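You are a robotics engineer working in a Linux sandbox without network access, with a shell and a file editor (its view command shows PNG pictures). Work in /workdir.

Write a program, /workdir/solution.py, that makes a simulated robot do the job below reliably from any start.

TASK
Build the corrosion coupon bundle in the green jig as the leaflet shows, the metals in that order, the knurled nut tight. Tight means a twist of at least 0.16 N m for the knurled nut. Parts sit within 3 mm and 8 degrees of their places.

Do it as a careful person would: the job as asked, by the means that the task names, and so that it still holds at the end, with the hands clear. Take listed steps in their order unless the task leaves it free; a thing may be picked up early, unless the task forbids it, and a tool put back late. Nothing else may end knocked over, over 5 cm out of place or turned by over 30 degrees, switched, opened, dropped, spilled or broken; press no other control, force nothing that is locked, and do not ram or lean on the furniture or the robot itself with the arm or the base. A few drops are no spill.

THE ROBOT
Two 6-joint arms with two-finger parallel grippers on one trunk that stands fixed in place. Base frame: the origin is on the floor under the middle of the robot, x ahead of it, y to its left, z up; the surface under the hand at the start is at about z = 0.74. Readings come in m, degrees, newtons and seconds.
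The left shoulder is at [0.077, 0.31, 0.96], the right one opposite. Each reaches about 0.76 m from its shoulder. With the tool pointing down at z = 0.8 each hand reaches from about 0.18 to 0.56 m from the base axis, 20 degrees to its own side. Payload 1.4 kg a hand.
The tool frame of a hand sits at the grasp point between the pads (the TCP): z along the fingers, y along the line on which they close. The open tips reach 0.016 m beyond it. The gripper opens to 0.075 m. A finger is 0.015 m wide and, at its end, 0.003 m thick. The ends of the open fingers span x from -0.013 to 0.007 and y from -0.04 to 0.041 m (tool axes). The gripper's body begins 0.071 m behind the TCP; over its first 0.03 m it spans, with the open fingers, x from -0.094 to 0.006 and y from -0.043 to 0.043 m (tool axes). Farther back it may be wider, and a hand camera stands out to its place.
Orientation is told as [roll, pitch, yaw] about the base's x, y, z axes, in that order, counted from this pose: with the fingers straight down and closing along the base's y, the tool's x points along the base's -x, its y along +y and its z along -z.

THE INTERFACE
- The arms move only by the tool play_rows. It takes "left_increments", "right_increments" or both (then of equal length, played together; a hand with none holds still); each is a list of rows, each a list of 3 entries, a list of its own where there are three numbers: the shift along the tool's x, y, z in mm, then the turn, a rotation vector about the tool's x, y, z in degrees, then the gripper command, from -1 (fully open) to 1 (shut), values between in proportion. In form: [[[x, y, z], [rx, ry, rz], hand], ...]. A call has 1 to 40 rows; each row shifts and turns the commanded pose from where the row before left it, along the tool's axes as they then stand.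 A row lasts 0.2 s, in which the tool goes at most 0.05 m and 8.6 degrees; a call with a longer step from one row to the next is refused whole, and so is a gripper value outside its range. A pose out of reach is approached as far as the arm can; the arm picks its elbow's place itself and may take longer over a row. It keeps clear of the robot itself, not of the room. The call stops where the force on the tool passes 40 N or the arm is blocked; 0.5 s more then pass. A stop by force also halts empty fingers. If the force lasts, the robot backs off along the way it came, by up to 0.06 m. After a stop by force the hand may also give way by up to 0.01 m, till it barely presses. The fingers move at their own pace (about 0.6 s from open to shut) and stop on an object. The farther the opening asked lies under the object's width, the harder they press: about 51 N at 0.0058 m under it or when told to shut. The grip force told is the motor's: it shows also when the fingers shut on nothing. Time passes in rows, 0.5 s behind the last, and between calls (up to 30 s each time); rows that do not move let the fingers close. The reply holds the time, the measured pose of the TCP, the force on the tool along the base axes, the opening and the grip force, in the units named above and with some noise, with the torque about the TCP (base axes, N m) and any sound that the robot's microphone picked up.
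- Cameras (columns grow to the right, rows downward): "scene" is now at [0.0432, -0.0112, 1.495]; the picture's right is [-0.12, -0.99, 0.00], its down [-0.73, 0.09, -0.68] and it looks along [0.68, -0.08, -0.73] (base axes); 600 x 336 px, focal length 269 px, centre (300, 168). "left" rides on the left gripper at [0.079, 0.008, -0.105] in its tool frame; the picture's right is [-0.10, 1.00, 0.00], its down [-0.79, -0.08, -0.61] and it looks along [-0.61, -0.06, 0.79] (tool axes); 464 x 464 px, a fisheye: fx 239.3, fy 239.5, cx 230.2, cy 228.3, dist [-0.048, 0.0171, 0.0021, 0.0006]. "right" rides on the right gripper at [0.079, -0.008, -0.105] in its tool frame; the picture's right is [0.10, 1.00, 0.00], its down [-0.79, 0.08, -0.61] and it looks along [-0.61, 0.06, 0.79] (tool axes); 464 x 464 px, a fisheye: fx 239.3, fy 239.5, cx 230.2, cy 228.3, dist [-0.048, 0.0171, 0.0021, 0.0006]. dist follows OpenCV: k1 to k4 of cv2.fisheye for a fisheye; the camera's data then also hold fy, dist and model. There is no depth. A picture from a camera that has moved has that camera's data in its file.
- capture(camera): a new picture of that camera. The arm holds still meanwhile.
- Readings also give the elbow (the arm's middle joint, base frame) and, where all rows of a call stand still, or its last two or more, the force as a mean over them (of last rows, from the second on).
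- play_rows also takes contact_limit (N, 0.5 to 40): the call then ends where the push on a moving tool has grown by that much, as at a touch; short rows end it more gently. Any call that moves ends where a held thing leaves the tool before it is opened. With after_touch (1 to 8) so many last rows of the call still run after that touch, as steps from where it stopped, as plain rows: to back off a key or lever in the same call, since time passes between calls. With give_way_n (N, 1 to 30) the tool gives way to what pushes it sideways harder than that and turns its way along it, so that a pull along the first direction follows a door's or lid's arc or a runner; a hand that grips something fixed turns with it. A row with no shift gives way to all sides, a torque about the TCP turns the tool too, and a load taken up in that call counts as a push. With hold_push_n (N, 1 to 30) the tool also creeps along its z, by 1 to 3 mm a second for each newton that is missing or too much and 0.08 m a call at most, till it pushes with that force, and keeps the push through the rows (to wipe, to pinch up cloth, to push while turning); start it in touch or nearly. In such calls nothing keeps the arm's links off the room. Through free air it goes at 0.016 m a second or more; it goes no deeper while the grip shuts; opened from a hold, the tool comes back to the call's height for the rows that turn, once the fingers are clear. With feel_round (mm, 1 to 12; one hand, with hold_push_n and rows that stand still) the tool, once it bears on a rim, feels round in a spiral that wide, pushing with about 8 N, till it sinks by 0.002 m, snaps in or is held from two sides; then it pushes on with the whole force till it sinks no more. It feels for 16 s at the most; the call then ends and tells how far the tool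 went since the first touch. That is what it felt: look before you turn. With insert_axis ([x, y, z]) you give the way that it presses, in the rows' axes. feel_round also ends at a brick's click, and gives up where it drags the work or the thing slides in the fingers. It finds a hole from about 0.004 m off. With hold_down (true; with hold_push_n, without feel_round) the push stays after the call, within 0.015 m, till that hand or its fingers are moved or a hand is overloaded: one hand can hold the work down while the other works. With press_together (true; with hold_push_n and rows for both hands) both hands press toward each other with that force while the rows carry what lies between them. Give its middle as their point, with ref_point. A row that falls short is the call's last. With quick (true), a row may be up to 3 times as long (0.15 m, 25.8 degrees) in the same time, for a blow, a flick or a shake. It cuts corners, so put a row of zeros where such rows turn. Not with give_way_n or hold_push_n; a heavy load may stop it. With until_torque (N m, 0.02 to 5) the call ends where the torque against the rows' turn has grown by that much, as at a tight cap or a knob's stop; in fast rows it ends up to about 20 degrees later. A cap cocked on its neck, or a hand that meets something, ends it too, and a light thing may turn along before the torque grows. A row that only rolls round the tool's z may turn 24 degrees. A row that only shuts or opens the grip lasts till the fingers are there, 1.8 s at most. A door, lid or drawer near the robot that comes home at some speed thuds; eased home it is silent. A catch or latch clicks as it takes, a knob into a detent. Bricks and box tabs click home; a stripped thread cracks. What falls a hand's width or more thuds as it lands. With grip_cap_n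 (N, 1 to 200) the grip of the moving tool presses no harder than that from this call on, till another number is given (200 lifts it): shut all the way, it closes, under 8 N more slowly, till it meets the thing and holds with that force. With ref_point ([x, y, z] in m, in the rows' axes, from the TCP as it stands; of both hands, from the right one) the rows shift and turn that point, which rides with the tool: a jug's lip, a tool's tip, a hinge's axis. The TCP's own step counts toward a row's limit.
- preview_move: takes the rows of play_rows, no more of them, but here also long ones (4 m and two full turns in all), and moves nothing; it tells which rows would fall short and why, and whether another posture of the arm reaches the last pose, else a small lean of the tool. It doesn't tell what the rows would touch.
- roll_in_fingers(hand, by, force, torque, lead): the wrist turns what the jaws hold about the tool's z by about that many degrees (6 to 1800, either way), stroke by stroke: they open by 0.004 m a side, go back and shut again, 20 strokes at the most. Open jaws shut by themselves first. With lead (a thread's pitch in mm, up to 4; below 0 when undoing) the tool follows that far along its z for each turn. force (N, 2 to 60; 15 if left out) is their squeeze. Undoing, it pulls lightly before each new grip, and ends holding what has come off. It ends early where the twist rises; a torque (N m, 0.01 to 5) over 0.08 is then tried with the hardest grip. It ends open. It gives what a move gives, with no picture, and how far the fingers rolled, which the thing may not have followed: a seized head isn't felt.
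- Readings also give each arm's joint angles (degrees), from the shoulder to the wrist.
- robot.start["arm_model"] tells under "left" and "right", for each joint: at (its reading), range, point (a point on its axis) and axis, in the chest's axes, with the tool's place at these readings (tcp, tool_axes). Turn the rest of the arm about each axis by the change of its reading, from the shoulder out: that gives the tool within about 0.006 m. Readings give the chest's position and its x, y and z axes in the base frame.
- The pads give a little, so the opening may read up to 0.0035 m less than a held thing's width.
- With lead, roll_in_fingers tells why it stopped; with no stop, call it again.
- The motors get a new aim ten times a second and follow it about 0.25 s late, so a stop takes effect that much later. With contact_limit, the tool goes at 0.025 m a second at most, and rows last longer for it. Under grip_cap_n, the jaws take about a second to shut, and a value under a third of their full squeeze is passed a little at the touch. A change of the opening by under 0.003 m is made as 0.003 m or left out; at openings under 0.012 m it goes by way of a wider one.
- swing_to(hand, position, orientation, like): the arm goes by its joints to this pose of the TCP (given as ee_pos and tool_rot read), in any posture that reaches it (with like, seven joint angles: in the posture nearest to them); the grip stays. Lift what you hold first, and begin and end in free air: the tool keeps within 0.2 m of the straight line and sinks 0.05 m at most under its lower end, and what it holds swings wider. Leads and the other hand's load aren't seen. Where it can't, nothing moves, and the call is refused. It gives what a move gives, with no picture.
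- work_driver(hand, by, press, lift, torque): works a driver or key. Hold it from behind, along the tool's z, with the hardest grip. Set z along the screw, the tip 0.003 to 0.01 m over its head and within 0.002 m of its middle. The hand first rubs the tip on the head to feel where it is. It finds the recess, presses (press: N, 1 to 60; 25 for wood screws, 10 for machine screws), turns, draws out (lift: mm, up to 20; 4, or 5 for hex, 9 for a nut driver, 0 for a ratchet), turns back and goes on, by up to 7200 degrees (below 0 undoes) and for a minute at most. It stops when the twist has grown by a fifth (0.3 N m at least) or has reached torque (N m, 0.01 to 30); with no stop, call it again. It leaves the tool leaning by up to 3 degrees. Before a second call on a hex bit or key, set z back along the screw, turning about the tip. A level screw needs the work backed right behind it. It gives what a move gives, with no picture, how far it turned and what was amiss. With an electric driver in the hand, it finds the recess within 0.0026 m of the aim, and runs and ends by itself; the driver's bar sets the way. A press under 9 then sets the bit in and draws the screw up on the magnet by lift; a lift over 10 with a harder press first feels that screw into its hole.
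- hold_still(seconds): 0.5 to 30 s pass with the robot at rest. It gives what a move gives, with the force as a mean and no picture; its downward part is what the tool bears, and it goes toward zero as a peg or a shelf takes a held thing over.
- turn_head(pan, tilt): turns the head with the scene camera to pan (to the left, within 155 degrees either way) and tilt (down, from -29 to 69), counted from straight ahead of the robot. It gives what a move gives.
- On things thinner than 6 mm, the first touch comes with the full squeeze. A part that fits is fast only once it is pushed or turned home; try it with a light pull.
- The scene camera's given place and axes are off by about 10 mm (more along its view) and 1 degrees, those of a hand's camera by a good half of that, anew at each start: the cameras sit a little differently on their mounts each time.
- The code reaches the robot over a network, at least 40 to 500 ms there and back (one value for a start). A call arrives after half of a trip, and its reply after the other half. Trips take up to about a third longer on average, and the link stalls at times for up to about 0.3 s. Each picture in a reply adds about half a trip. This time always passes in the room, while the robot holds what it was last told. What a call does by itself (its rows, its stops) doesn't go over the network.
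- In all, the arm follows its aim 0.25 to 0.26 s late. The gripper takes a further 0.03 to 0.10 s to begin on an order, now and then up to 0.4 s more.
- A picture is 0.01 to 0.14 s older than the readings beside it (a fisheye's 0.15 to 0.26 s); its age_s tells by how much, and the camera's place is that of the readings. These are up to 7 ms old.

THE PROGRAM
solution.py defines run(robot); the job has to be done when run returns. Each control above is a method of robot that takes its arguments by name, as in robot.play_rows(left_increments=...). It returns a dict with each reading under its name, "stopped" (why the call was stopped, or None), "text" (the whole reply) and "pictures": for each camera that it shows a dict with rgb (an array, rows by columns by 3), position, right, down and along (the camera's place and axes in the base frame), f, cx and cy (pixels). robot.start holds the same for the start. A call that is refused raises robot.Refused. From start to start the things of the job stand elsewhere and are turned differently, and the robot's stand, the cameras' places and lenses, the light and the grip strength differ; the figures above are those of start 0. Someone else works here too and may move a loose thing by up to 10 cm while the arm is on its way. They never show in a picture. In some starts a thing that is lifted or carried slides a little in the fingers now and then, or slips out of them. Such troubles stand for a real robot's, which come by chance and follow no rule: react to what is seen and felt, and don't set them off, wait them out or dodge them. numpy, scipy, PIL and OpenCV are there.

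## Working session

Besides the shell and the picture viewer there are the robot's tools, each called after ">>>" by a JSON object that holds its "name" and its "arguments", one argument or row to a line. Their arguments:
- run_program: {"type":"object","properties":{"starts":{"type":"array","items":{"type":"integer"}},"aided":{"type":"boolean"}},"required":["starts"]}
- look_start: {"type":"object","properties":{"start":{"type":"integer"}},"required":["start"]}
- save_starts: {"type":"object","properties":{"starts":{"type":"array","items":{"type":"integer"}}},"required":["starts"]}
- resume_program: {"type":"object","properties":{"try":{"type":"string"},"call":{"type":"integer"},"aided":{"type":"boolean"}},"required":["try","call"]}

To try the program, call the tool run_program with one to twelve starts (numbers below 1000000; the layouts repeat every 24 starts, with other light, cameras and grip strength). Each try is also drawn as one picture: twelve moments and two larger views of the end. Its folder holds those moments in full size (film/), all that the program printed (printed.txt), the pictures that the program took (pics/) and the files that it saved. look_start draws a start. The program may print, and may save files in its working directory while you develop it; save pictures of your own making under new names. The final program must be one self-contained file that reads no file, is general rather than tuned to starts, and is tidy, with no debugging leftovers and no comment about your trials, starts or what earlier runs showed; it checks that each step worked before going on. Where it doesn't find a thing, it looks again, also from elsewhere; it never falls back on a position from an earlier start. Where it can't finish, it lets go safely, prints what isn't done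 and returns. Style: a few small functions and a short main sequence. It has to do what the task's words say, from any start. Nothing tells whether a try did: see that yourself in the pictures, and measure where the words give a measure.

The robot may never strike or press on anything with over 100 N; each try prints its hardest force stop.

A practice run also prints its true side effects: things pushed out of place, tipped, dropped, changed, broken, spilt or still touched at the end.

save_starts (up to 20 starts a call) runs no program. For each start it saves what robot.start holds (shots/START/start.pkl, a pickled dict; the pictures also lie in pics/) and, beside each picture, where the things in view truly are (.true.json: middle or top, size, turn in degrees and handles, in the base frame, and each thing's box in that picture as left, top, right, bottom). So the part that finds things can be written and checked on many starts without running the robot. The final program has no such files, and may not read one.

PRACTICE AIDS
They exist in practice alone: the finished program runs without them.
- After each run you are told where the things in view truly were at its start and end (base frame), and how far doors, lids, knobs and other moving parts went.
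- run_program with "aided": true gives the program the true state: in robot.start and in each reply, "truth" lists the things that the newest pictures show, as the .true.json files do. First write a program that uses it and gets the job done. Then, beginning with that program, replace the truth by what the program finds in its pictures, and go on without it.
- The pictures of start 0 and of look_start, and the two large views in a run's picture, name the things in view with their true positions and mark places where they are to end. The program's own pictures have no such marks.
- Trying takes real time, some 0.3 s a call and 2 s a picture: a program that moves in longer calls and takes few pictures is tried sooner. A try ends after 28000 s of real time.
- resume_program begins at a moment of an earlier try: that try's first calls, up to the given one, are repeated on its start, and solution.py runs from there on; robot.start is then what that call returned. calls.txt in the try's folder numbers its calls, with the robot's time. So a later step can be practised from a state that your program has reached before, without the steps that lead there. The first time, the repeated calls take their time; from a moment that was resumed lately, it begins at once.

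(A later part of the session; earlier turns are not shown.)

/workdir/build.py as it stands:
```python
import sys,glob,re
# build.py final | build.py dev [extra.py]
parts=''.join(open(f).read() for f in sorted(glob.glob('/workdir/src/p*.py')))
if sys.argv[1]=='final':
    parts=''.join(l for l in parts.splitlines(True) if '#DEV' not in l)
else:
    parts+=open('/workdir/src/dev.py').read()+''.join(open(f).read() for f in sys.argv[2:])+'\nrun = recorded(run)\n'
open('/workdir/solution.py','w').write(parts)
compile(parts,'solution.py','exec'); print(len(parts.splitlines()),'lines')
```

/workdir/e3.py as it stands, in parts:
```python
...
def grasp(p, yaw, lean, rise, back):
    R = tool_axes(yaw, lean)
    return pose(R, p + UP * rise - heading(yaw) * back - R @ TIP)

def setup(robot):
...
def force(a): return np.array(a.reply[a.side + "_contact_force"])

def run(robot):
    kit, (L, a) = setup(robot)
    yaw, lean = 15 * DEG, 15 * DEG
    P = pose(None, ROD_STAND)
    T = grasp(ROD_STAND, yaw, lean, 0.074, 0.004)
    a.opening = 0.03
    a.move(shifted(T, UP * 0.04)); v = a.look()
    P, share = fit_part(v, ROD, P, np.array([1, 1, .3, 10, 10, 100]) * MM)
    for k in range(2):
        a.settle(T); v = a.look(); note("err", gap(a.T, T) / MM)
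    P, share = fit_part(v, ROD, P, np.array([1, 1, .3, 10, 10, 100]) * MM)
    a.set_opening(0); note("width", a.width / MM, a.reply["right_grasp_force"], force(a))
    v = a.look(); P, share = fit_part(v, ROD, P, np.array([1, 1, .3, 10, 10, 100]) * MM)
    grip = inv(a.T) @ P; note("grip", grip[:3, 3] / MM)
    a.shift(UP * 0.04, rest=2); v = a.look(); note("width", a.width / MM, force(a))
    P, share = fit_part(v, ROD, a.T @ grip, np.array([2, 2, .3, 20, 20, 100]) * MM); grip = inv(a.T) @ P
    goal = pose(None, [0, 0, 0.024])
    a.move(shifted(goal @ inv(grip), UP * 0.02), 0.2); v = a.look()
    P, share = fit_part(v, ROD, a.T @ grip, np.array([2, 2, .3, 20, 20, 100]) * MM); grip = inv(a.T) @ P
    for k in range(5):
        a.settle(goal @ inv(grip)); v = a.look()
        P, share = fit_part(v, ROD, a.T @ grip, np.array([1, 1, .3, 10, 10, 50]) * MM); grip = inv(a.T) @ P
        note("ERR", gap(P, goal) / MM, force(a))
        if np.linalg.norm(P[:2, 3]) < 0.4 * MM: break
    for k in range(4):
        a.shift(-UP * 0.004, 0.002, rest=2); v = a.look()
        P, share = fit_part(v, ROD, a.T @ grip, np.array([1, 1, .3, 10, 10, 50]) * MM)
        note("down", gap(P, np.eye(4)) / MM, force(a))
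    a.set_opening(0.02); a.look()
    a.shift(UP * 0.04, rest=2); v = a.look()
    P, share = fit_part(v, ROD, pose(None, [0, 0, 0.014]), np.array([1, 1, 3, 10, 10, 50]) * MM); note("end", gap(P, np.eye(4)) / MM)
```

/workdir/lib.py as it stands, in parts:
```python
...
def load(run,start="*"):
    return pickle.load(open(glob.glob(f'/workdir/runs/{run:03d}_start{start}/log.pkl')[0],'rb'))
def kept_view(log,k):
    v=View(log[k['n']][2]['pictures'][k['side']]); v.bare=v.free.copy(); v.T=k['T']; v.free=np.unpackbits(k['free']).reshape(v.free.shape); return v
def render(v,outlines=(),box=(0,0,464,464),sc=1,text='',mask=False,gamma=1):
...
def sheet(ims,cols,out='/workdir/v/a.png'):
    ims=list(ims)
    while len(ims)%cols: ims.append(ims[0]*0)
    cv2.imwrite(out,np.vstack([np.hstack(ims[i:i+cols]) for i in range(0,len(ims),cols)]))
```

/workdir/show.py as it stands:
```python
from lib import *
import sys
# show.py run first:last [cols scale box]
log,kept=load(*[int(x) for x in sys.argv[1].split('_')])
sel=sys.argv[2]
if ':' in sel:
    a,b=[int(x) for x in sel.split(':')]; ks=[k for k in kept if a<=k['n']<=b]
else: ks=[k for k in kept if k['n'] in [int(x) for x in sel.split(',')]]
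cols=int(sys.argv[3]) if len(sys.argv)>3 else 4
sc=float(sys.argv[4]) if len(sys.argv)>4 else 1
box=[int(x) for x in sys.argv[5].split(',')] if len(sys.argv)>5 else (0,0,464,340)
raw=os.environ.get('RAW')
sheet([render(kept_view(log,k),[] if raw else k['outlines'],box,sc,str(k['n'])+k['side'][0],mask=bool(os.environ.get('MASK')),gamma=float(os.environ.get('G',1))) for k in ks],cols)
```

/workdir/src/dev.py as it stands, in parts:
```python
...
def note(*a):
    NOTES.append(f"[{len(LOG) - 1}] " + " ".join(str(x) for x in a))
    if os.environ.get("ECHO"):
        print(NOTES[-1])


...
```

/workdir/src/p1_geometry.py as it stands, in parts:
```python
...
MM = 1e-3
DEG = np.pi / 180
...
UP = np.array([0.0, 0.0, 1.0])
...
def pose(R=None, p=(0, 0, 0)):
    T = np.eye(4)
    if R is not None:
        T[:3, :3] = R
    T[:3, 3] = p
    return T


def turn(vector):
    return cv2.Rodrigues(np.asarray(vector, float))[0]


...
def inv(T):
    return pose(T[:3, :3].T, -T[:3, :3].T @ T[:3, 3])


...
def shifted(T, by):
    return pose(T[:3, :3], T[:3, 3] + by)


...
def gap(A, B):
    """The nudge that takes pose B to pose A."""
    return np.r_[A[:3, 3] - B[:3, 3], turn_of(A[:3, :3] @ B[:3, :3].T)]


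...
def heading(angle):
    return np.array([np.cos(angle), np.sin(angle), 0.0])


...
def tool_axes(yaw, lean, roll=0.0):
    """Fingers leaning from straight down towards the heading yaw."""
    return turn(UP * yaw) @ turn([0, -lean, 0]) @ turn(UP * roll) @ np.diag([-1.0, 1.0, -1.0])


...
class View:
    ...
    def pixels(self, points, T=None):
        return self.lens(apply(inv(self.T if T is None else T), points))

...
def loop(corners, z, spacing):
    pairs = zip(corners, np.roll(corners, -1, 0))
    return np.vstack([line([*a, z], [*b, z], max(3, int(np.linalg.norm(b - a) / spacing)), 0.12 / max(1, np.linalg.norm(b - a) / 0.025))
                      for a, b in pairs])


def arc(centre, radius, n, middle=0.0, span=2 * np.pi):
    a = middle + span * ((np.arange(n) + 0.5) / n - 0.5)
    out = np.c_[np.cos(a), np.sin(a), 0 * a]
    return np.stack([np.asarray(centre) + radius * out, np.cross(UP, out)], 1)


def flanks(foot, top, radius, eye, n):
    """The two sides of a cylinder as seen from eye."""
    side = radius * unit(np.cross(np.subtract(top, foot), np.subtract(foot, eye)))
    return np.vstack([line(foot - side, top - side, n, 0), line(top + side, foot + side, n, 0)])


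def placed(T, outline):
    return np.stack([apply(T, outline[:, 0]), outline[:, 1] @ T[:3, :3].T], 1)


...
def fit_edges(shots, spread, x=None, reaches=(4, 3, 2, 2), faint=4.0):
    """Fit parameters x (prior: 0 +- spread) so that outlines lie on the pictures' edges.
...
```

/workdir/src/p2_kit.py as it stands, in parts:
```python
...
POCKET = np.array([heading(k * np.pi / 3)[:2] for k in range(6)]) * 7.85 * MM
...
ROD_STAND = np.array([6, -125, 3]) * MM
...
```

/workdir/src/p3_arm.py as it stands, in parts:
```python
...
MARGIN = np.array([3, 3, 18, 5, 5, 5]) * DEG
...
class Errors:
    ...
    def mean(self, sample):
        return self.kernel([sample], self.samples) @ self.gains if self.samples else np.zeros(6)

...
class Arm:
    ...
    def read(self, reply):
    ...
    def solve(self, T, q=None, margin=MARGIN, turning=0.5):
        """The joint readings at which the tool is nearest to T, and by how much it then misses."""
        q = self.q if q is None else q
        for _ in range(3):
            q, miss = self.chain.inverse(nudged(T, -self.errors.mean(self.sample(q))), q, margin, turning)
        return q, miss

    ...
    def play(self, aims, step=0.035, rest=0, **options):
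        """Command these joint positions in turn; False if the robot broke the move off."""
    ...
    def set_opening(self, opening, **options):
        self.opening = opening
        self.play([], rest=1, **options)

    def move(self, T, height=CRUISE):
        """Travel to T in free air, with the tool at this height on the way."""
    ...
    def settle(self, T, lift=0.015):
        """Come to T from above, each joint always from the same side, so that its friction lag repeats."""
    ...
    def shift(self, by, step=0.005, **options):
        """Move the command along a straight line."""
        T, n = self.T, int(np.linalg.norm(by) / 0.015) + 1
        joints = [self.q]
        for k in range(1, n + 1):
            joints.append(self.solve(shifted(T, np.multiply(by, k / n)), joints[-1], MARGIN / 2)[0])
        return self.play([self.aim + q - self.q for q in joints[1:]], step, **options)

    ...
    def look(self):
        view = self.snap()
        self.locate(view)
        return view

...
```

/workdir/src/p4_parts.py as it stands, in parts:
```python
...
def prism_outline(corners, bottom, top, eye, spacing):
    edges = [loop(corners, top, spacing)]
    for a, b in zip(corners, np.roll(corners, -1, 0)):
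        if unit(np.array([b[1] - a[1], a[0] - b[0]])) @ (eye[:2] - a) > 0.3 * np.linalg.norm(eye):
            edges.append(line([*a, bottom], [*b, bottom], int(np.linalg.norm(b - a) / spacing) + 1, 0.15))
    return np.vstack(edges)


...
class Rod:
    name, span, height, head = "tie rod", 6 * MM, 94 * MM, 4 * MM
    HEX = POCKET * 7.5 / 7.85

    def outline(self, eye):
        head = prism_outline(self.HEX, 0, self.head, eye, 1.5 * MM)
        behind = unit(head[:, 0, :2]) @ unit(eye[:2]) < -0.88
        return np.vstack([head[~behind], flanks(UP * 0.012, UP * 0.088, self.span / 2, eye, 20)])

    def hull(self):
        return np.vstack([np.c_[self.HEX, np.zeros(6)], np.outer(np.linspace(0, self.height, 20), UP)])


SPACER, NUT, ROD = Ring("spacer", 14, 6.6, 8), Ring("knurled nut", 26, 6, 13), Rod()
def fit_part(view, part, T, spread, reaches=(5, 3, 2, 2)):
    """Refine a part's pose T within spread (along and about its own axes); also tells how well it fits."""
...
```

View /workdir/v/a.png

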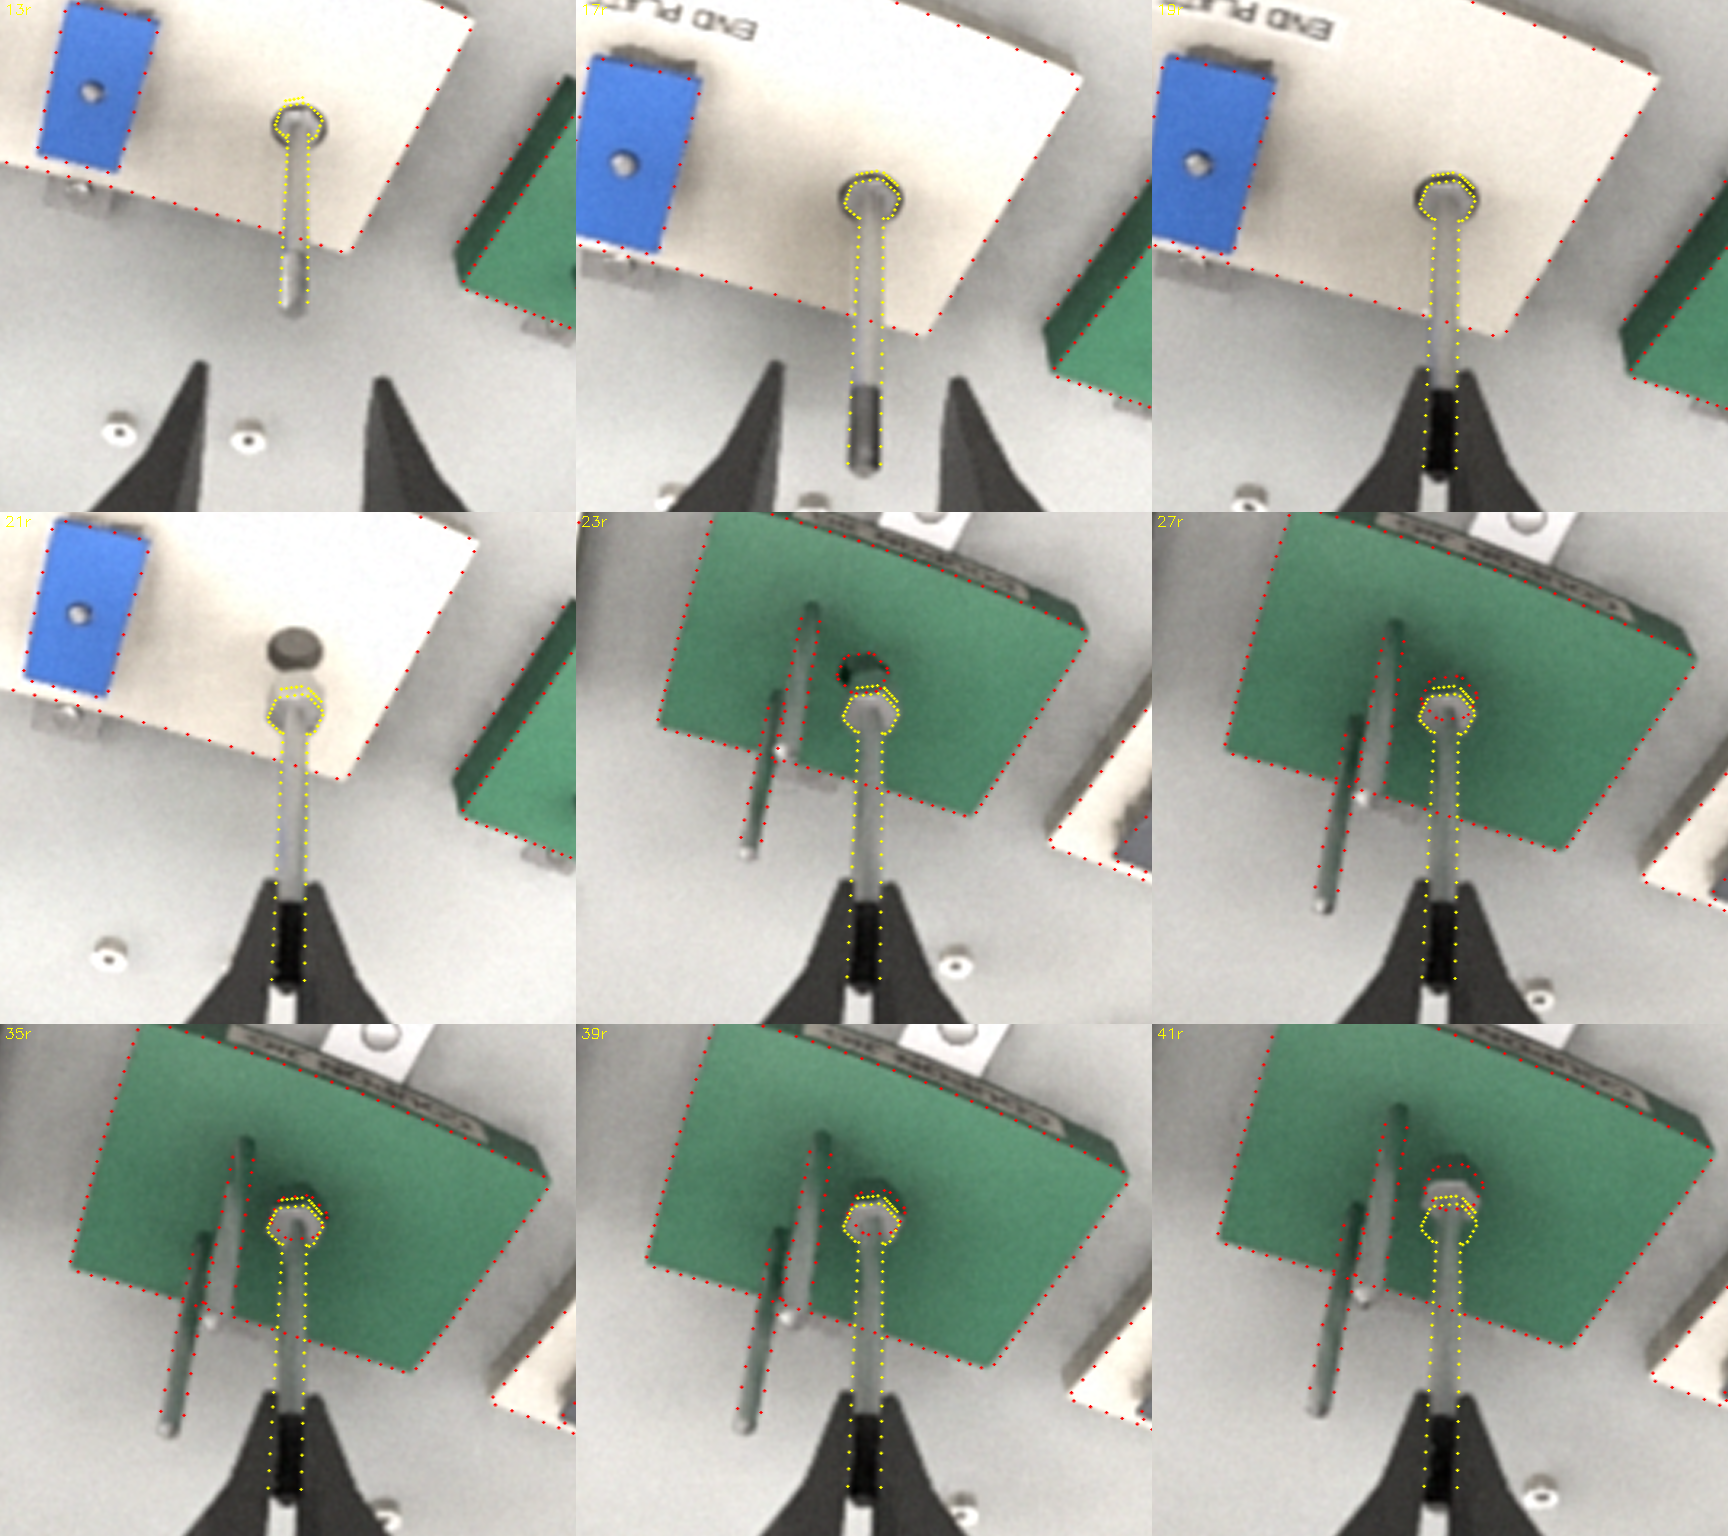

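```bash
cd /workdir; RAW=1 python show.py 10 17,21,23,27,41,43 3 9 200,120,264,184; cp v/a.png v/b.png; RAW=1 python show.py 10 13,17,45 3 4 160,90,304,260; python - <<'EOF'
import cv2,numpy as np
cv2.imwrite('/workdir/v/a.png',np.vstack([cv2.imread('/workdir/v/b.png'),cv2.imread('/workdir/v/a.png')]))
EOF
```

```text
(no output)
```

View /workdir/v/a.png

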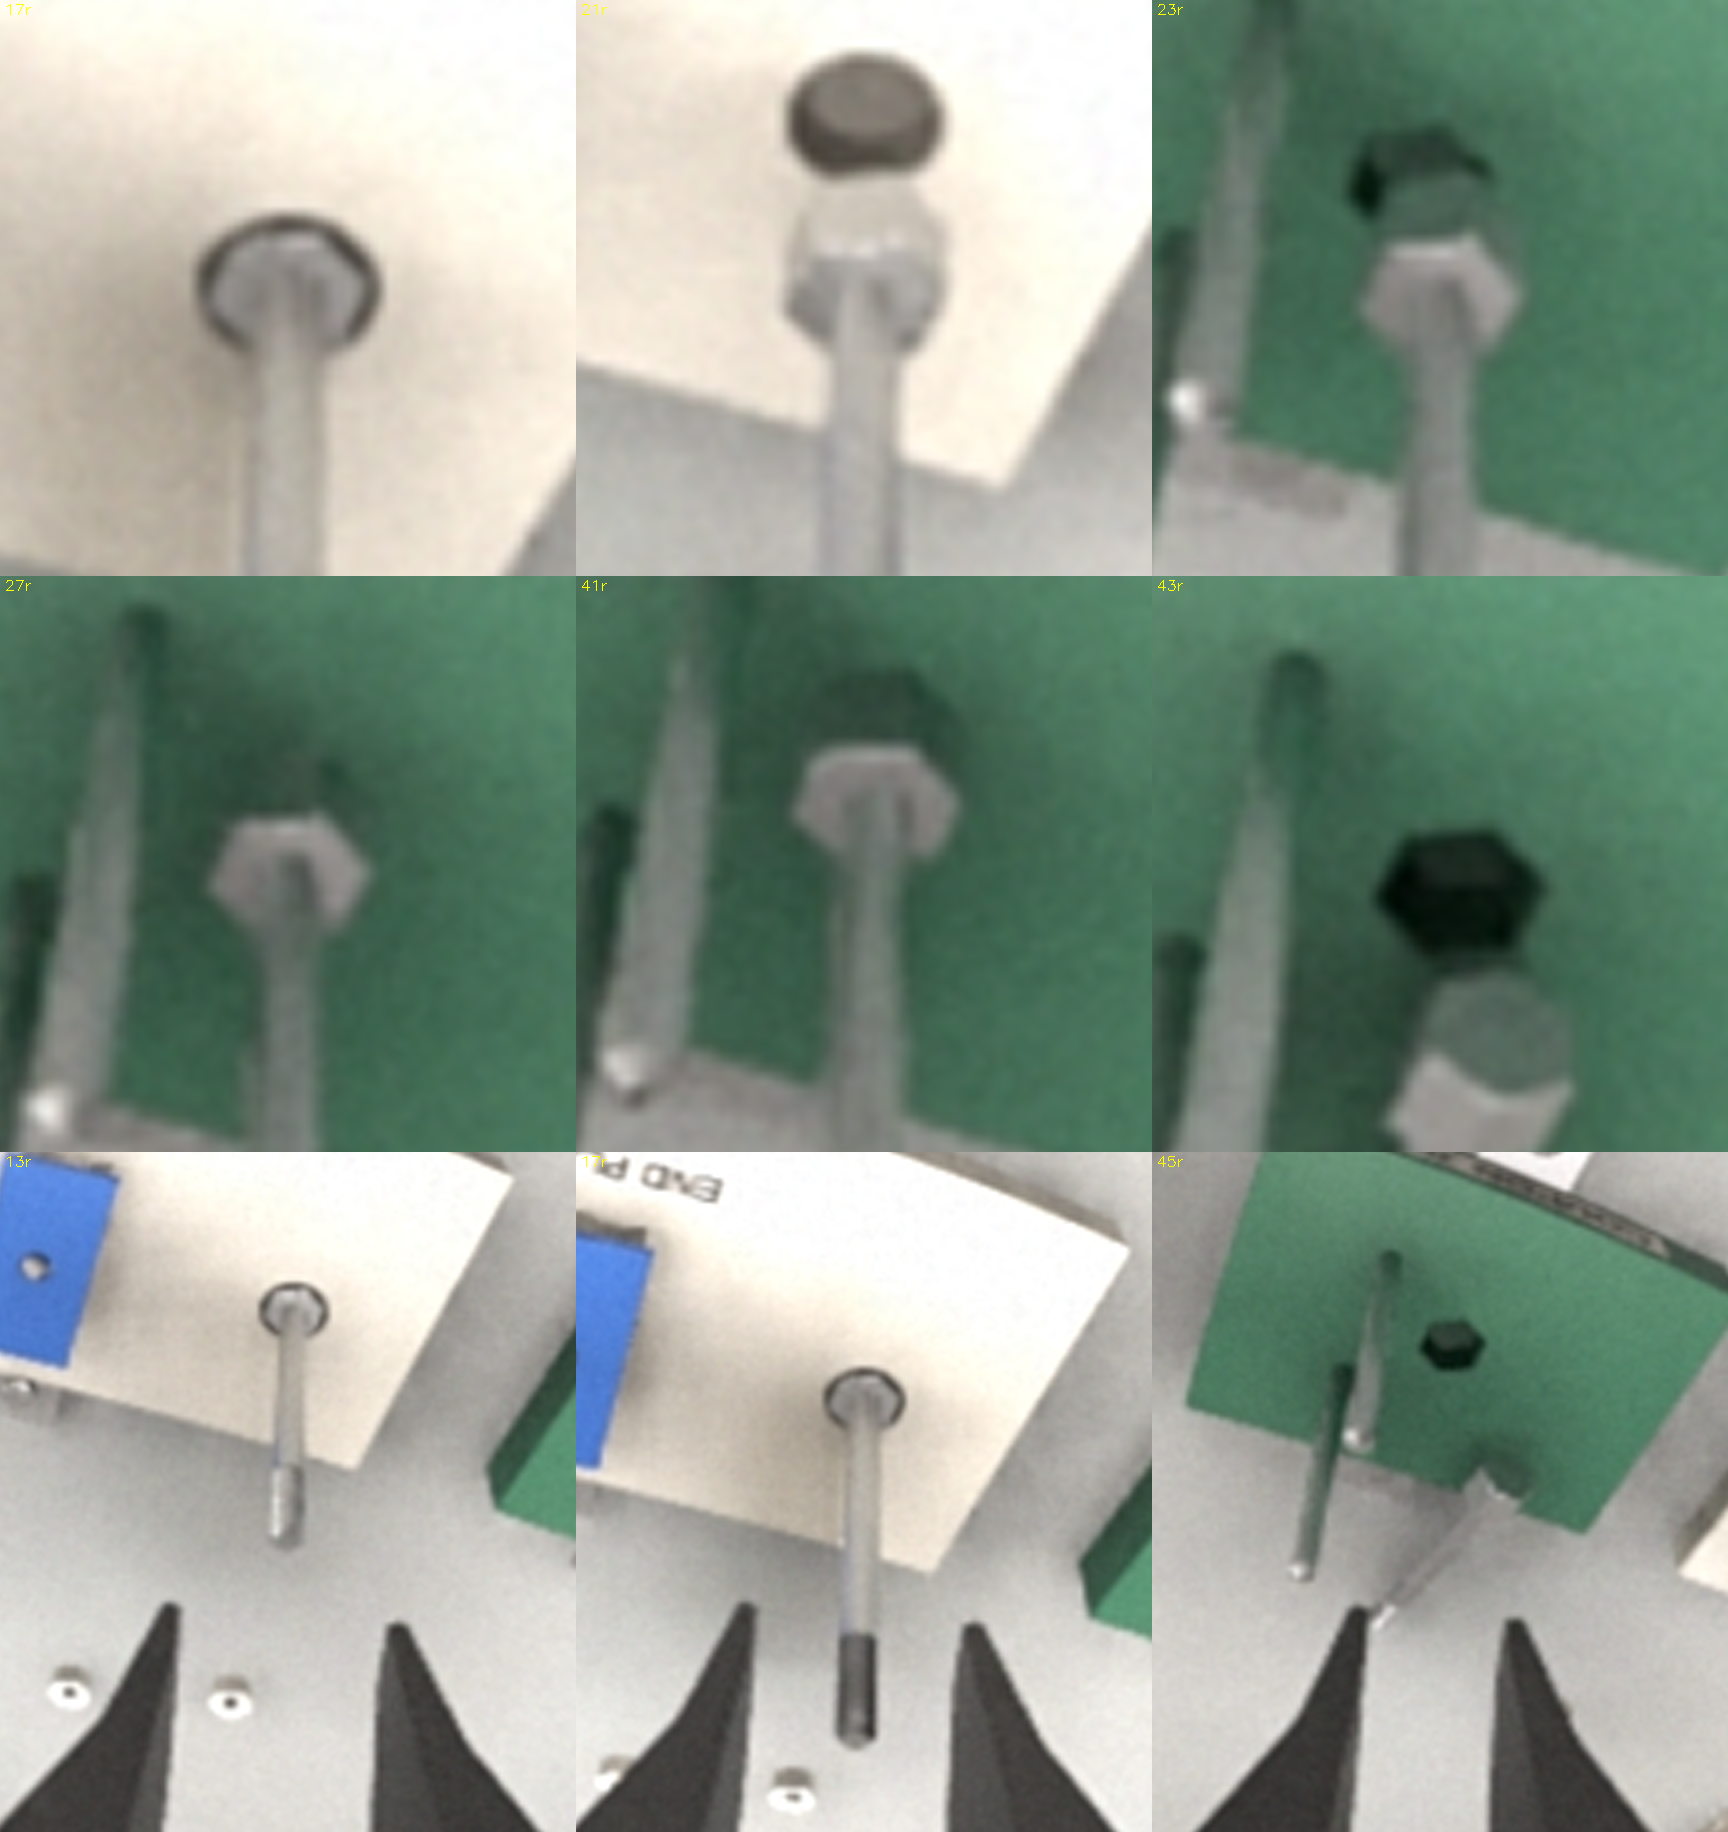

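```bash
cd /workdir; cat > t8.py <<'EOF'
from lib import *
np.set_printoptions(precision=2)
log,kept=load(10)
vs=[kept_view(log,k) for k in kept if k['n'] in (11,13,15,17)]
def head(x): return placed(pose(turn(UP*x[4]),ROD_STAND*[1,1,0]+[x[0],x[1],0]),loop(POCKET*(7.5*MM+x[3])/(7.85*MM),0.014+x[2],1.5*MM))
x,c,s=fit_edges([(v,head) for v in vs],np.array([.1,.1,3,.5,20])*MM,reaches=(1.5,1.5,1.5));print(x/MM,s)
def tip(x): return arc(ROD_STAND*[1,1,0]+[x[0],x[1],0.097+x[2]],2*MM+x[3],12,0.2,2.4)
x2,c,s=fit_edges([(v,tip) for v in vs],np.array([.1,.1,2,.5])*MM,reaches=(2,1.5,1.5));print(x2/MM,s)
ims=[]
for v in vs:
    for o in (head(x),np.vstack([arc(ROD_STAND*[1,1,0]+UP*0.097,2*MM,12),arc(ROD_STAND*[1,1,0]+UP*0.081,3*MM,12)])):
        u=v.pixels(o[:,0]);c=u.mean(0).round()
        ims.append(render(v,[u],(c[0]-22,c[1]-22,c[0]+22,c[1]+22),9))
sheet(ims,4)
EOF
python t8.py
```

```text
Traceback (most recent call last):
  File "/workdir/t8.py", line 6, in <module>
    x,c,s=fit_edges([(v,head) for v in vs],np.array([.1,.1,3,.5,20])*MM,reaches=(1.5,1.5,1.5));print(x/MM,s)
          ~~~~~~~~~^^^^^^^^^^^^^^^^^^^^^^^^^^^^^^^^^^^^^^^^^^^^^^^^^^^^^^^^^^^^^^^^^^^^^^^^^^^
  File "solution.py", line 213, in fit_edges
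    moves = [((view.pixels(outline_of(x[:n] + d)[seen, 0]) - uv) * normals).sum(1) / 1e-3
                           ~~~~~~~~~~~~~~~~~~~~~^^^^^^^^^
IndexError: boolean index did not match indexed array along axis 0; size of axis is 30 but size of corresponding boolean axis is 28
```

View /workdir/v/a.png

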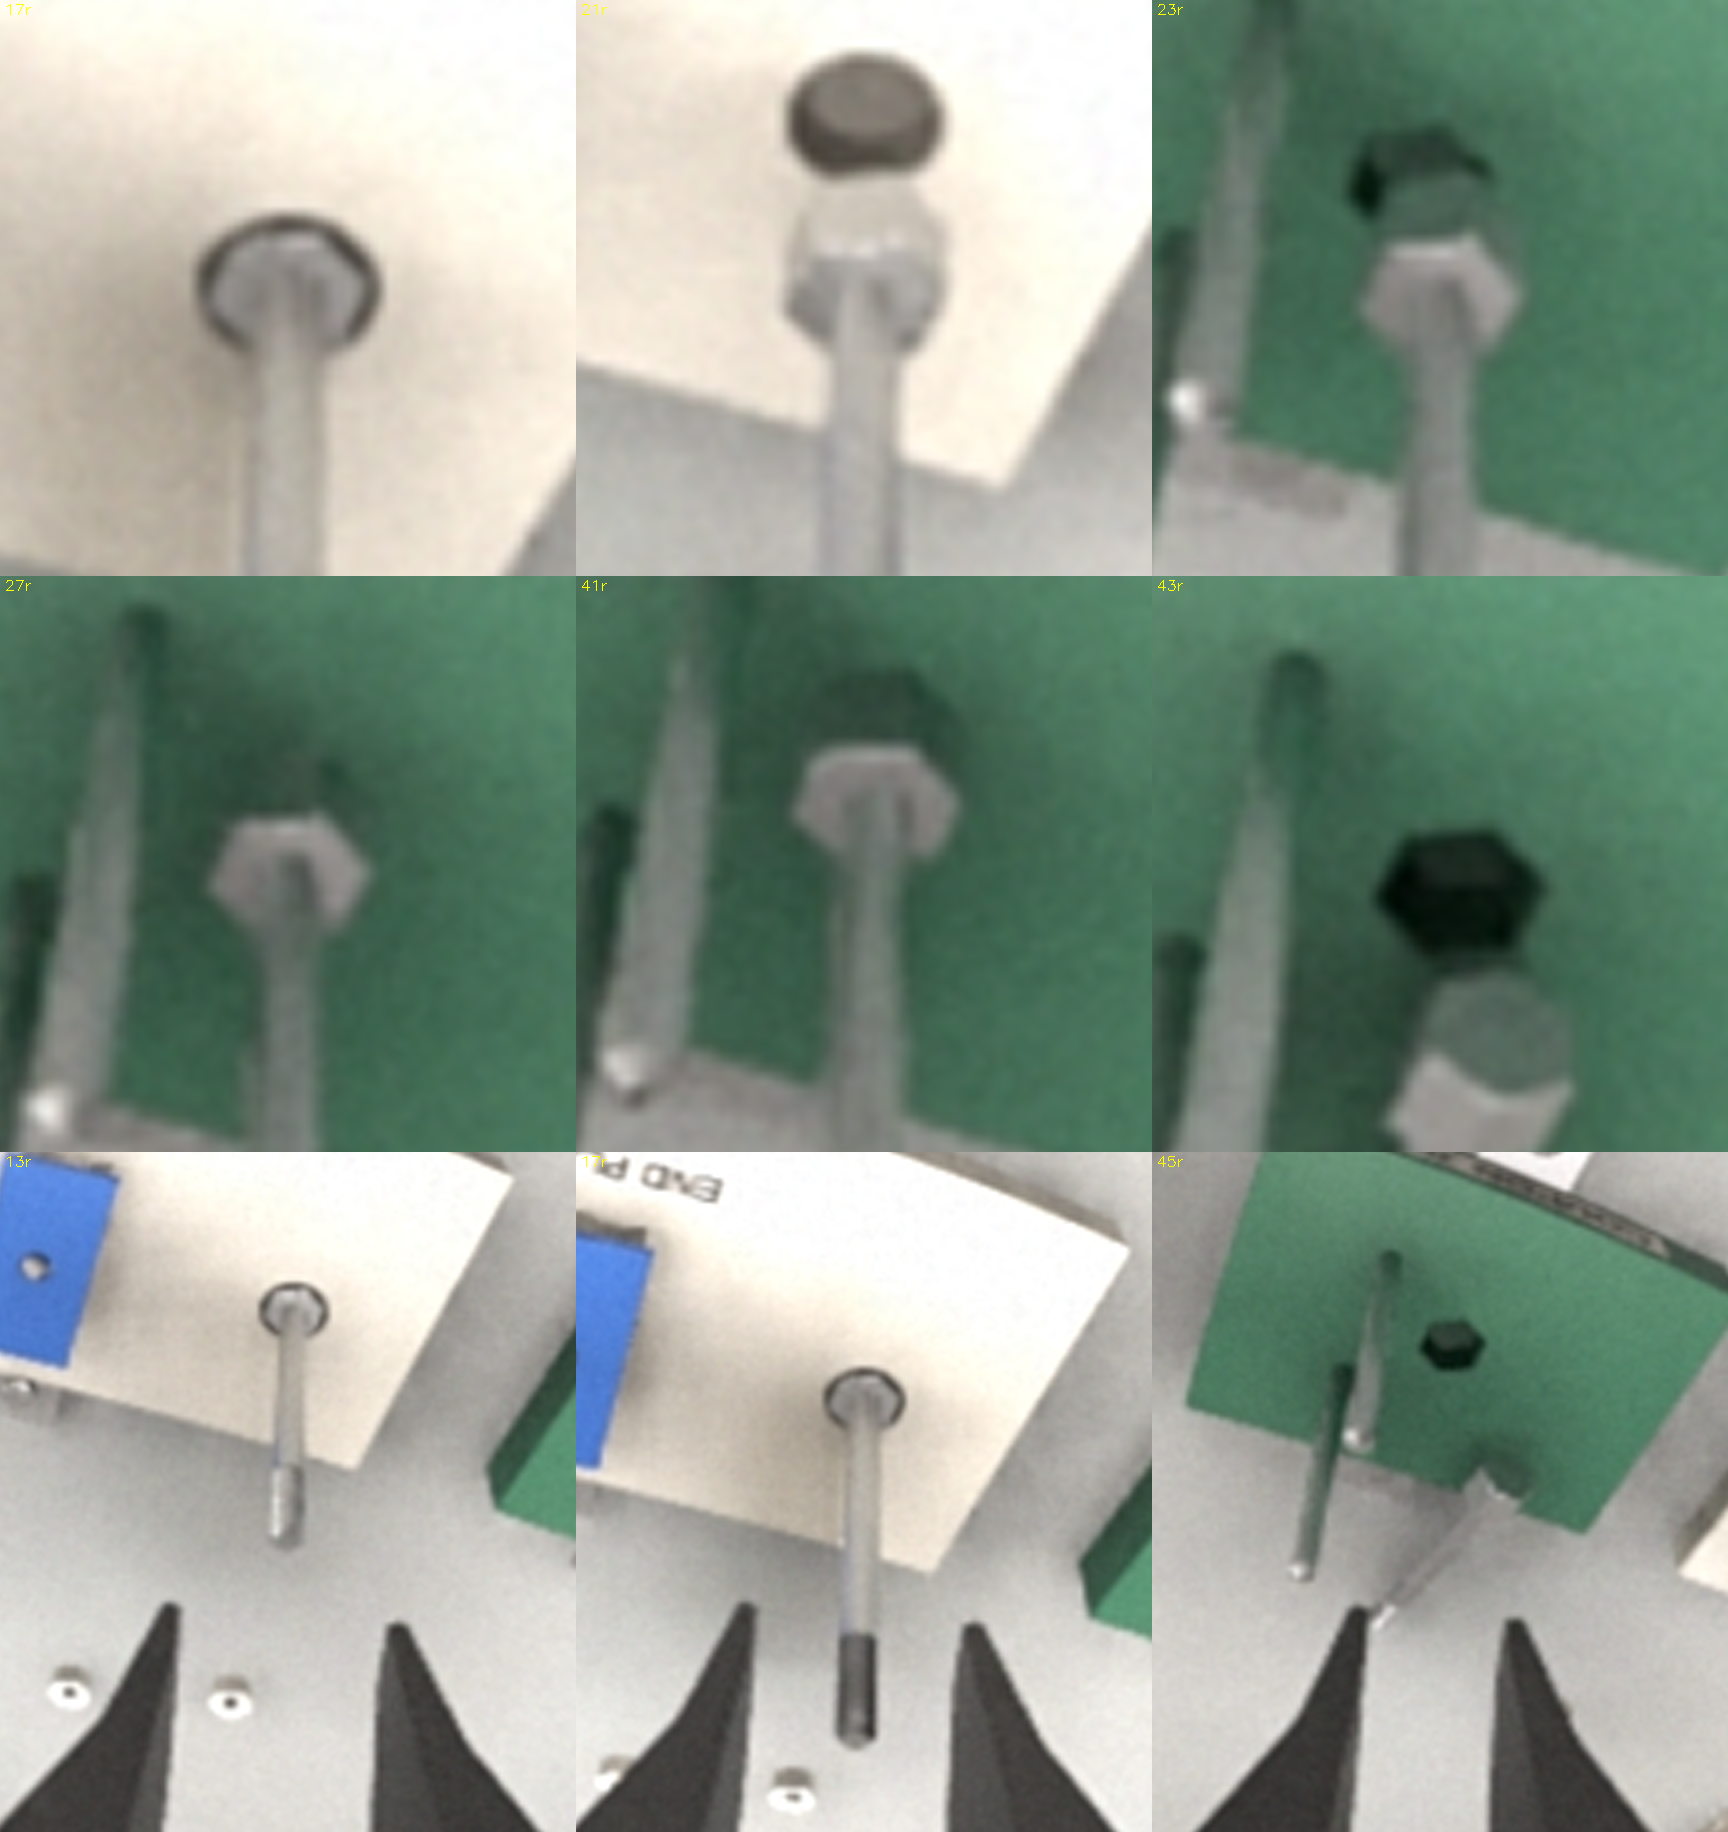

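```bash
cd /workdir; sed -i 's/0.014+x\[2\],1.5\*MM/0.014+x[2],1.37*MM/; s/(1.5,1.5,1.5)/(1.5,1.5)/; s|loop(POCKET\*(7.5\*MM+x\[3\])/(7.85\*MM),0.014+x\[2\],1.37\*MM)|loop(POCKET*7.5/7.85,0.014,1.37*MM)*[[[1+x[3]/.0075,1+x[3]/.0075,1+x[2]/.014],[1,1,1]]]|' t8.py; python t8.py
```

```text
[-0.03  0.07  0.04  0.56  2.86] 0.9166666666666666
[-0.01  0.01 -0.19 -0.07] 0.9375
```

View /workdir/v/a.png

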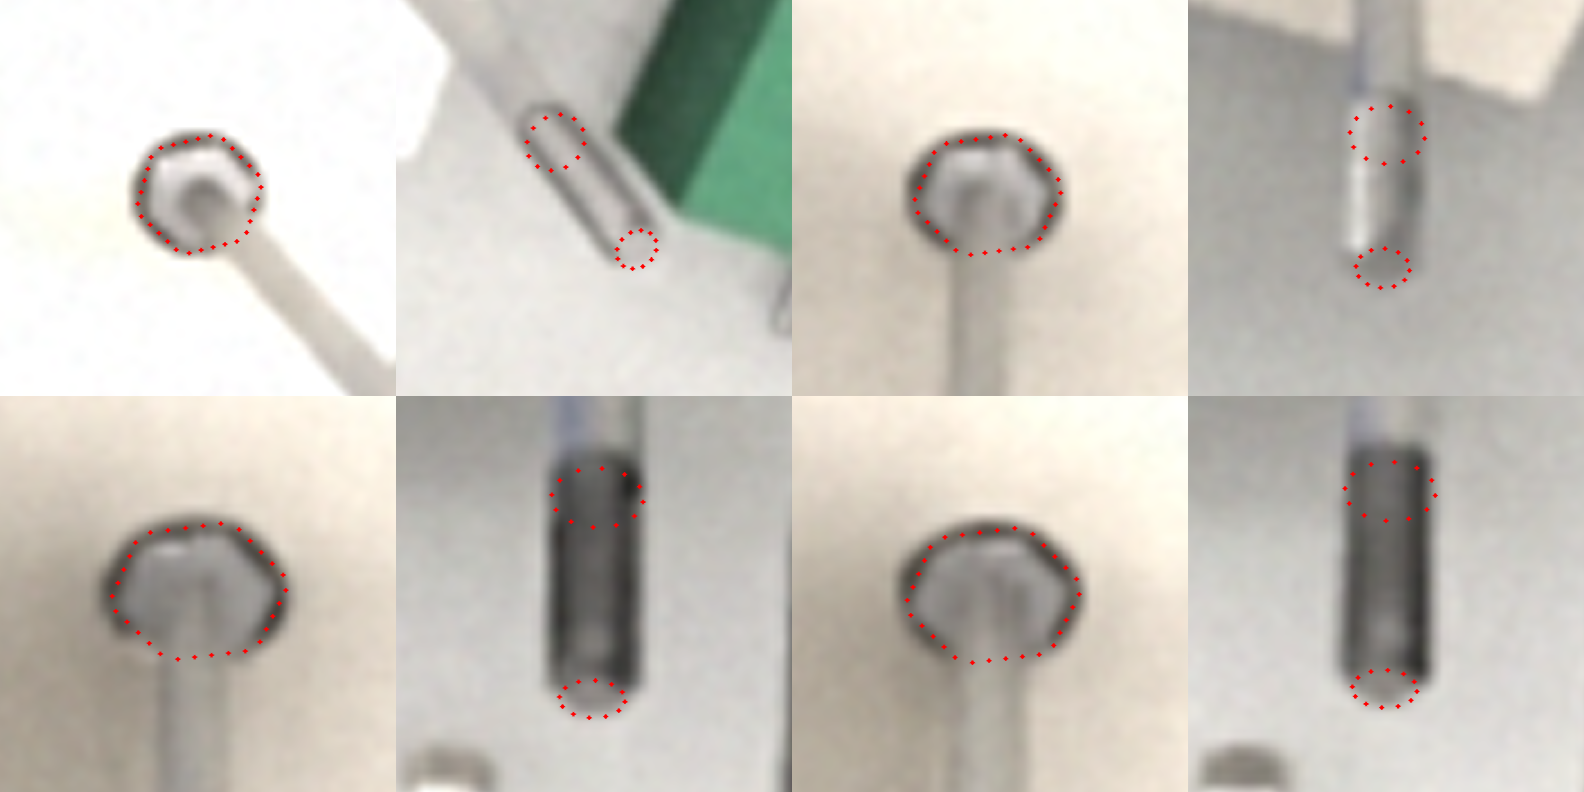

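```bash
cd /workdir; python - <<'EOF'
s=open('src/p4_parts.py').read()
s=s.replace("94 * MM, 4 * MM","94 * MM, 10.7 * MM").replace("head = prism_outline(self.HEX, 0, self.head, eye, 1.5 * MM)","head = loop(self.HEX, self.head, 1.2 * MM)").replace("flanks(UP * 0.012, UP * 0.088, self.span / 2, eye, 20)","flanks(UP * 0.02, UP * 0.09, self.span / 2, eye, 16)")
open('src/p4_parts.py','w').write(s)
s=open('e3.py').read()
open('ecommon.py','w').write(s[:s.index("def run(robot)")]+'''
def spiral(a, radius, turns=3, n=30, down=0):
    T, q0 = a.T, a.q
    aims = []
    for s in np.linspace(0, 1, n):
        r = radius * min(1, 0.3 + s, (1 - s) * 8)
        aims.append(a.aim + a.solve(shifted(T, heading(2 * np.pi * turns * s) * r - UP * down * s), q0, MARGIN / 2)[0] - q0)
    a.play(aims, rest=1)
''')
open('e3.py','w').write('''
def run(robot):
    kit, (L, a) = setup(robot)
    yaw, lean = 15 * DEG, 15 * DEG
    T = grasp(ROD_STAND, yaw, lean, 0.070, 0.004)
    a.opening = 0.03
    a.move(shifted(T, UP * 0.04)); v = a.look()
    for k in range(2):
        a.settle(T); v = a.look(); note("err", gap(a.T, T) / MM)
    a.set_opening(0)
    v = a.look(); P, share = fit_part(v, ROD, pose(None, ROD_STAND), np.array([.2, .2, .1, 10, 10, 10]) * MM)
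    grip = inv(a.T) @ P
    a.shift(UP * 0.04, rest=2)
    goal = pose(None, [0, 0, 0.023])
    a.move(shifted(goal @ inv(grip), UP * 0.01), 0.2)
    def refit(spread=(1.5, 1.5, .1, 20, 20, 100)):
        nonlocal grip
        v = a.look()
        P, share = fit_part(v, ROD, a.T @ grip, np.array(spread) * MM); grip = inv(a.T) @ P
        return P
    refit()
    for how in ["plain"] * 5 + ["spiral"] * 4 + ["feel"] * 3:
        for k in range(2):
            a.settle(goal @ inv(grip)); P = refit()
            if np.linalg.norm(P[:2, 3]) < 0.7 * MM: break
        note("ERR", gap(P, goal) / MM, force(a))
        if how == "feel":
            axis = (a.T[:3, :3].T @ -UP).tolist()
            a.play([], rest=2, hold_push_n=5, feel_round=3, insert_axis=axis); note(a.reply["text"].split("]")[-1], a.reply["stopped"])
            a.aim = a.q.copy()
        else:
            a.shift(-UP * (P[2, 3] - 0.0175), 0.002, rest=1)
            if how == "spiral":
                note("before", (a.T @ grip)[:3, 3] / MM, force(a))
                spiral(a, 0.0025)
            a.shift(-UP * 0.001, 0.002, rest=1)
        P = refit()
        note("RESULT", how, gap(P, np.eye(4)) / MM, force(a))
        if how == "feel" and P[2, 3] < 0.018: break
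        a.shift(UP * (0.03 - P[2, 3]))
    if P[2, 3] < 0.018:
        for k in range(4):
            a.shift(-UP * 0.003, 0.002, rest=1); note("down", (a.T @ grip)[:3, 3] / MM, force(a))
            if force(a)[2] > 6: break
        a.set_opening(0.02); a.look()
        a.shift(UP * 0.04, rest=2); v = a.look()
        a.move(pose(tool_axes(60 * DEG, 35 * DEG), [0, 0, 0.14])); a.look()
        a.move(pose(tool_axes(0 * DEG, 25 * DEG), [0.05, 0, 0.14])); a.look()
''')
EOF
python build.py dev ecommon.py e3.py
```

```text
865 lines
```

>>> {"name": "run_program", "arguments": {
  "starts": [9]
}}

```text
start 9: the program ran to its end; ended at 190 s after 107 calls; force stops 0; side effects: none; picture: runs/011_start9/film.png
truly, at the start (base frame, m): tie rod middle [0.511, -0.225, 0.79], turned -90.0 degrees; end plate middle [0.511, -0.285, 0.766], turned 0.0 degrees; copper coupon middle [0.511, 0.135, 0.766], turned 0.0 degrees; lead coupon middle [0.511, 0.019, 0.766], turned 0.0 degrees; brass coupon middle [0.511, 0.251, 0.766], turned 0.0 degrees; spacer middle [0.429, 0.307, 0.744], turned 153.0 degrees; iron coupon middle [0.511, 0.077, 0.766], turned 0.0 degrees; aluminium coupon middle [0.511, 0.193, 0.766], turned 0.0 degrees; end plate middle [0.511, -0.343, 0.766], turned 0.0 degrees; knurled nut middle [0.324, -0.216, 0.746], turned 101.0 degrees
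truly, at the end (base frame, m): tie rod middle [0.505, -0.1, 0.795], turned -90.0 degrees; end plate middle [0.511, -0.285, 0.766], turned 0.0 degrees; spacer middle [0.667, -0.191, 0.744], turned 158.0 degrees; copper coupon middle [0.511, 0.135, 0.766], turned 0.0 degrees; spacer middle [0.683, -0.247, 0.744], turned -32.0 degrees; lead coupon middle [0.511, 0.019, 0.766], turned 0.0 degrees; spacer middle [0.634, -0.388, 0.744], turned -177.0 degrees; brass coupon middle [0.511, 0.251, 0.766], turned 0.0 degrees; iron coupon middle [0.511, 0.077, 0.766], turned 0.0 degrees; spacer middle [0.637, -0.006, 0.744], turned 53.0 degrees; aluminium coupon middle [0.511, 0.193, 0.766], turned 0.0 degrees; end plate middle [0.511, -0.343, 0.766], turned 0.0 degrees; knurled nut middle [0.324, -0.216, 0.746], turned 101.0 degrees
calls 108 real s 174 cpu 4
```

```bash
cd /workdir; grep -v "locate\|fit" runs/011_start9/notes.txt; grep fit runs/011_start9/notes.txt | head -12
```

```text
[7] mount 1.0 [ 2.6 -0.  -0.1  0.1  5.8  0.7]
[15] err [-0.4 -0.5 -2.1 -3.   3.8  2.8]
[17] err [-1.1  0.  -0.2  1.7  2.8 -0.2]
[26] ERR [ 1.6  0.3  0.5  6.9 -8.3 21.8] [1.  0.5 0.2]
[29] RESULT plain [  1.9   0.6  18.5   7.4 -16.9  28. ] [0.1 0.1 1.4]
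[32] ERR [ 0.7  0.2  1.6  6.6 -5.9 20.2] [ 0.3 -1.   1.1]
[35] RESULT plain [ 0.8  0.2 15.2  9.6 -8.8 25.9] [ 0.3 -0.4  1.3]
[40] ERR [ 0.9 -1.4  0.4 -5.3 -0.7 -6.7] [-0.1 -1.3  1.7]
[43] RESULT plain [ 1.2  0.1 16.4  3.6 -3.  -3. ] [ 1.1 -0.8  1.6]
[46] ERR [ 0.2  0.5 -0.7 -2.1 -0.6  1.5] [-0.4 -0.1  1.1]
[49] RESULT plain [ 1.1  0.2 17.5 -0.2 -4.4  2.8] [-1.  -0.1  1.9]
[52] ERR [-0.  -0.4 -0.1 -0.5 -0.7  3.1] [ 0.3 -0.9  1.5]
[55] RESULT plain [ 1.3  0.3 16.7  6.9 -7.1 14.2] [ 0.2 -1.1  1.3]
[60] ERR [ 0.4 -0.2  0.2 -8.8 -7.8 13.7] [-1.2  1.   1.7]
[61] before [ 1.3 -0.1 17.2] [0.4 0.1 1.4]
[64] RESULT spiral [  1.5   0.1  12.8 -13.5 -13.   -1.6] [-4.4 -3.1 -0.3]
[69] ERR [-0.7 -0.7 -2.2  2.8  0.6 18.7] [ 2.  -0.4  0.8]
[70] before [ 0.  -0.9 18.4] [-3.4 -0.8 -0.1]
[73] RESULT spiral [ 1.6  0.4 17.   2.2 -7.  13.1] [-1.5 -0.4  0.2]
[78] ERR [ -0.3  -0.6  -2.4  -4.   -0.4 -20. ] [0.9 0.7 0.7]
[79] before [ 0.2 -0.2 18.2] [1. 0. 1.]
[82] RESULT spiral [  1.4   0.5  16.5   1.9  -4.2 -15.8] [-1.7 -1.5  0.2]
[87] ERR [-1.1 -0.1 -1.7 -3.4  1.4 11. ] [0.8 0.5 1.5]
[88] before [-0.7  0.3 18.7] [-4.8 -2.5  0.6]
[91] RESULT spiral [ 1.3  0.3 16.8 -4.6 -7.7 -8.1] [ 1.7 -0.1  1.5]
[96] ERR [ 1.   0.4  0.1  4.3  0.1 -0.9] [-0.5 -1.   1.8]
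[97]  None
[98] RESULT feel [ 1.7  0.1  8.1  1.2  3.9 32.7] [ 3.2  3.3 10.3]
[99] down [ 1.6 -0.2  7.5] [ 1.9  1.  13.5]
[19] fit tie rod 0.58 [-0.1 -0.1 -0.   4.1 -3.4 -0.2]
[22] fit tie rod 0.96 [  0.8  -0.1   0.   -6.9   2.7 -49.6]
[24] fit tie rod 0.91 [ 0.1  0.2  0.   5.8  0.2 12.7]
[26] fit tie rod 0.89 [ 0.1  0.2  0.   4.2 -4.  27.1]
[29] fit tie rod 0.85 [-0.  -0.  -0.  -2.1 -4.4  5.9]
[32] fit tie rod 0.85 [ 0.1  0.1 -0.   2.5 -0.7 20.7]
[35] fit tie rod 0.9 [-0.  -0.  -0.   2.6 -2.4  6.7]
[38] fit tie rod 0.9 [ 0.1  0.  -0.  -5.  -3.1  4.8]
[40] fit tie rod 0.88 [-0.  -0.1 -0.  -2.7 -1.1 -6.6]
[43] fit tie rod 0.92 [-0.   0.   0.   5.3 -0.2  5.8]
[46] fit tie rod 0.9 [ 0.  -0.1 -0.   0.2 -2.3  0.6]
[49] fit tie rod 0.9 [-0.  -0.  -0.   1.  -1.8  0.8]
```

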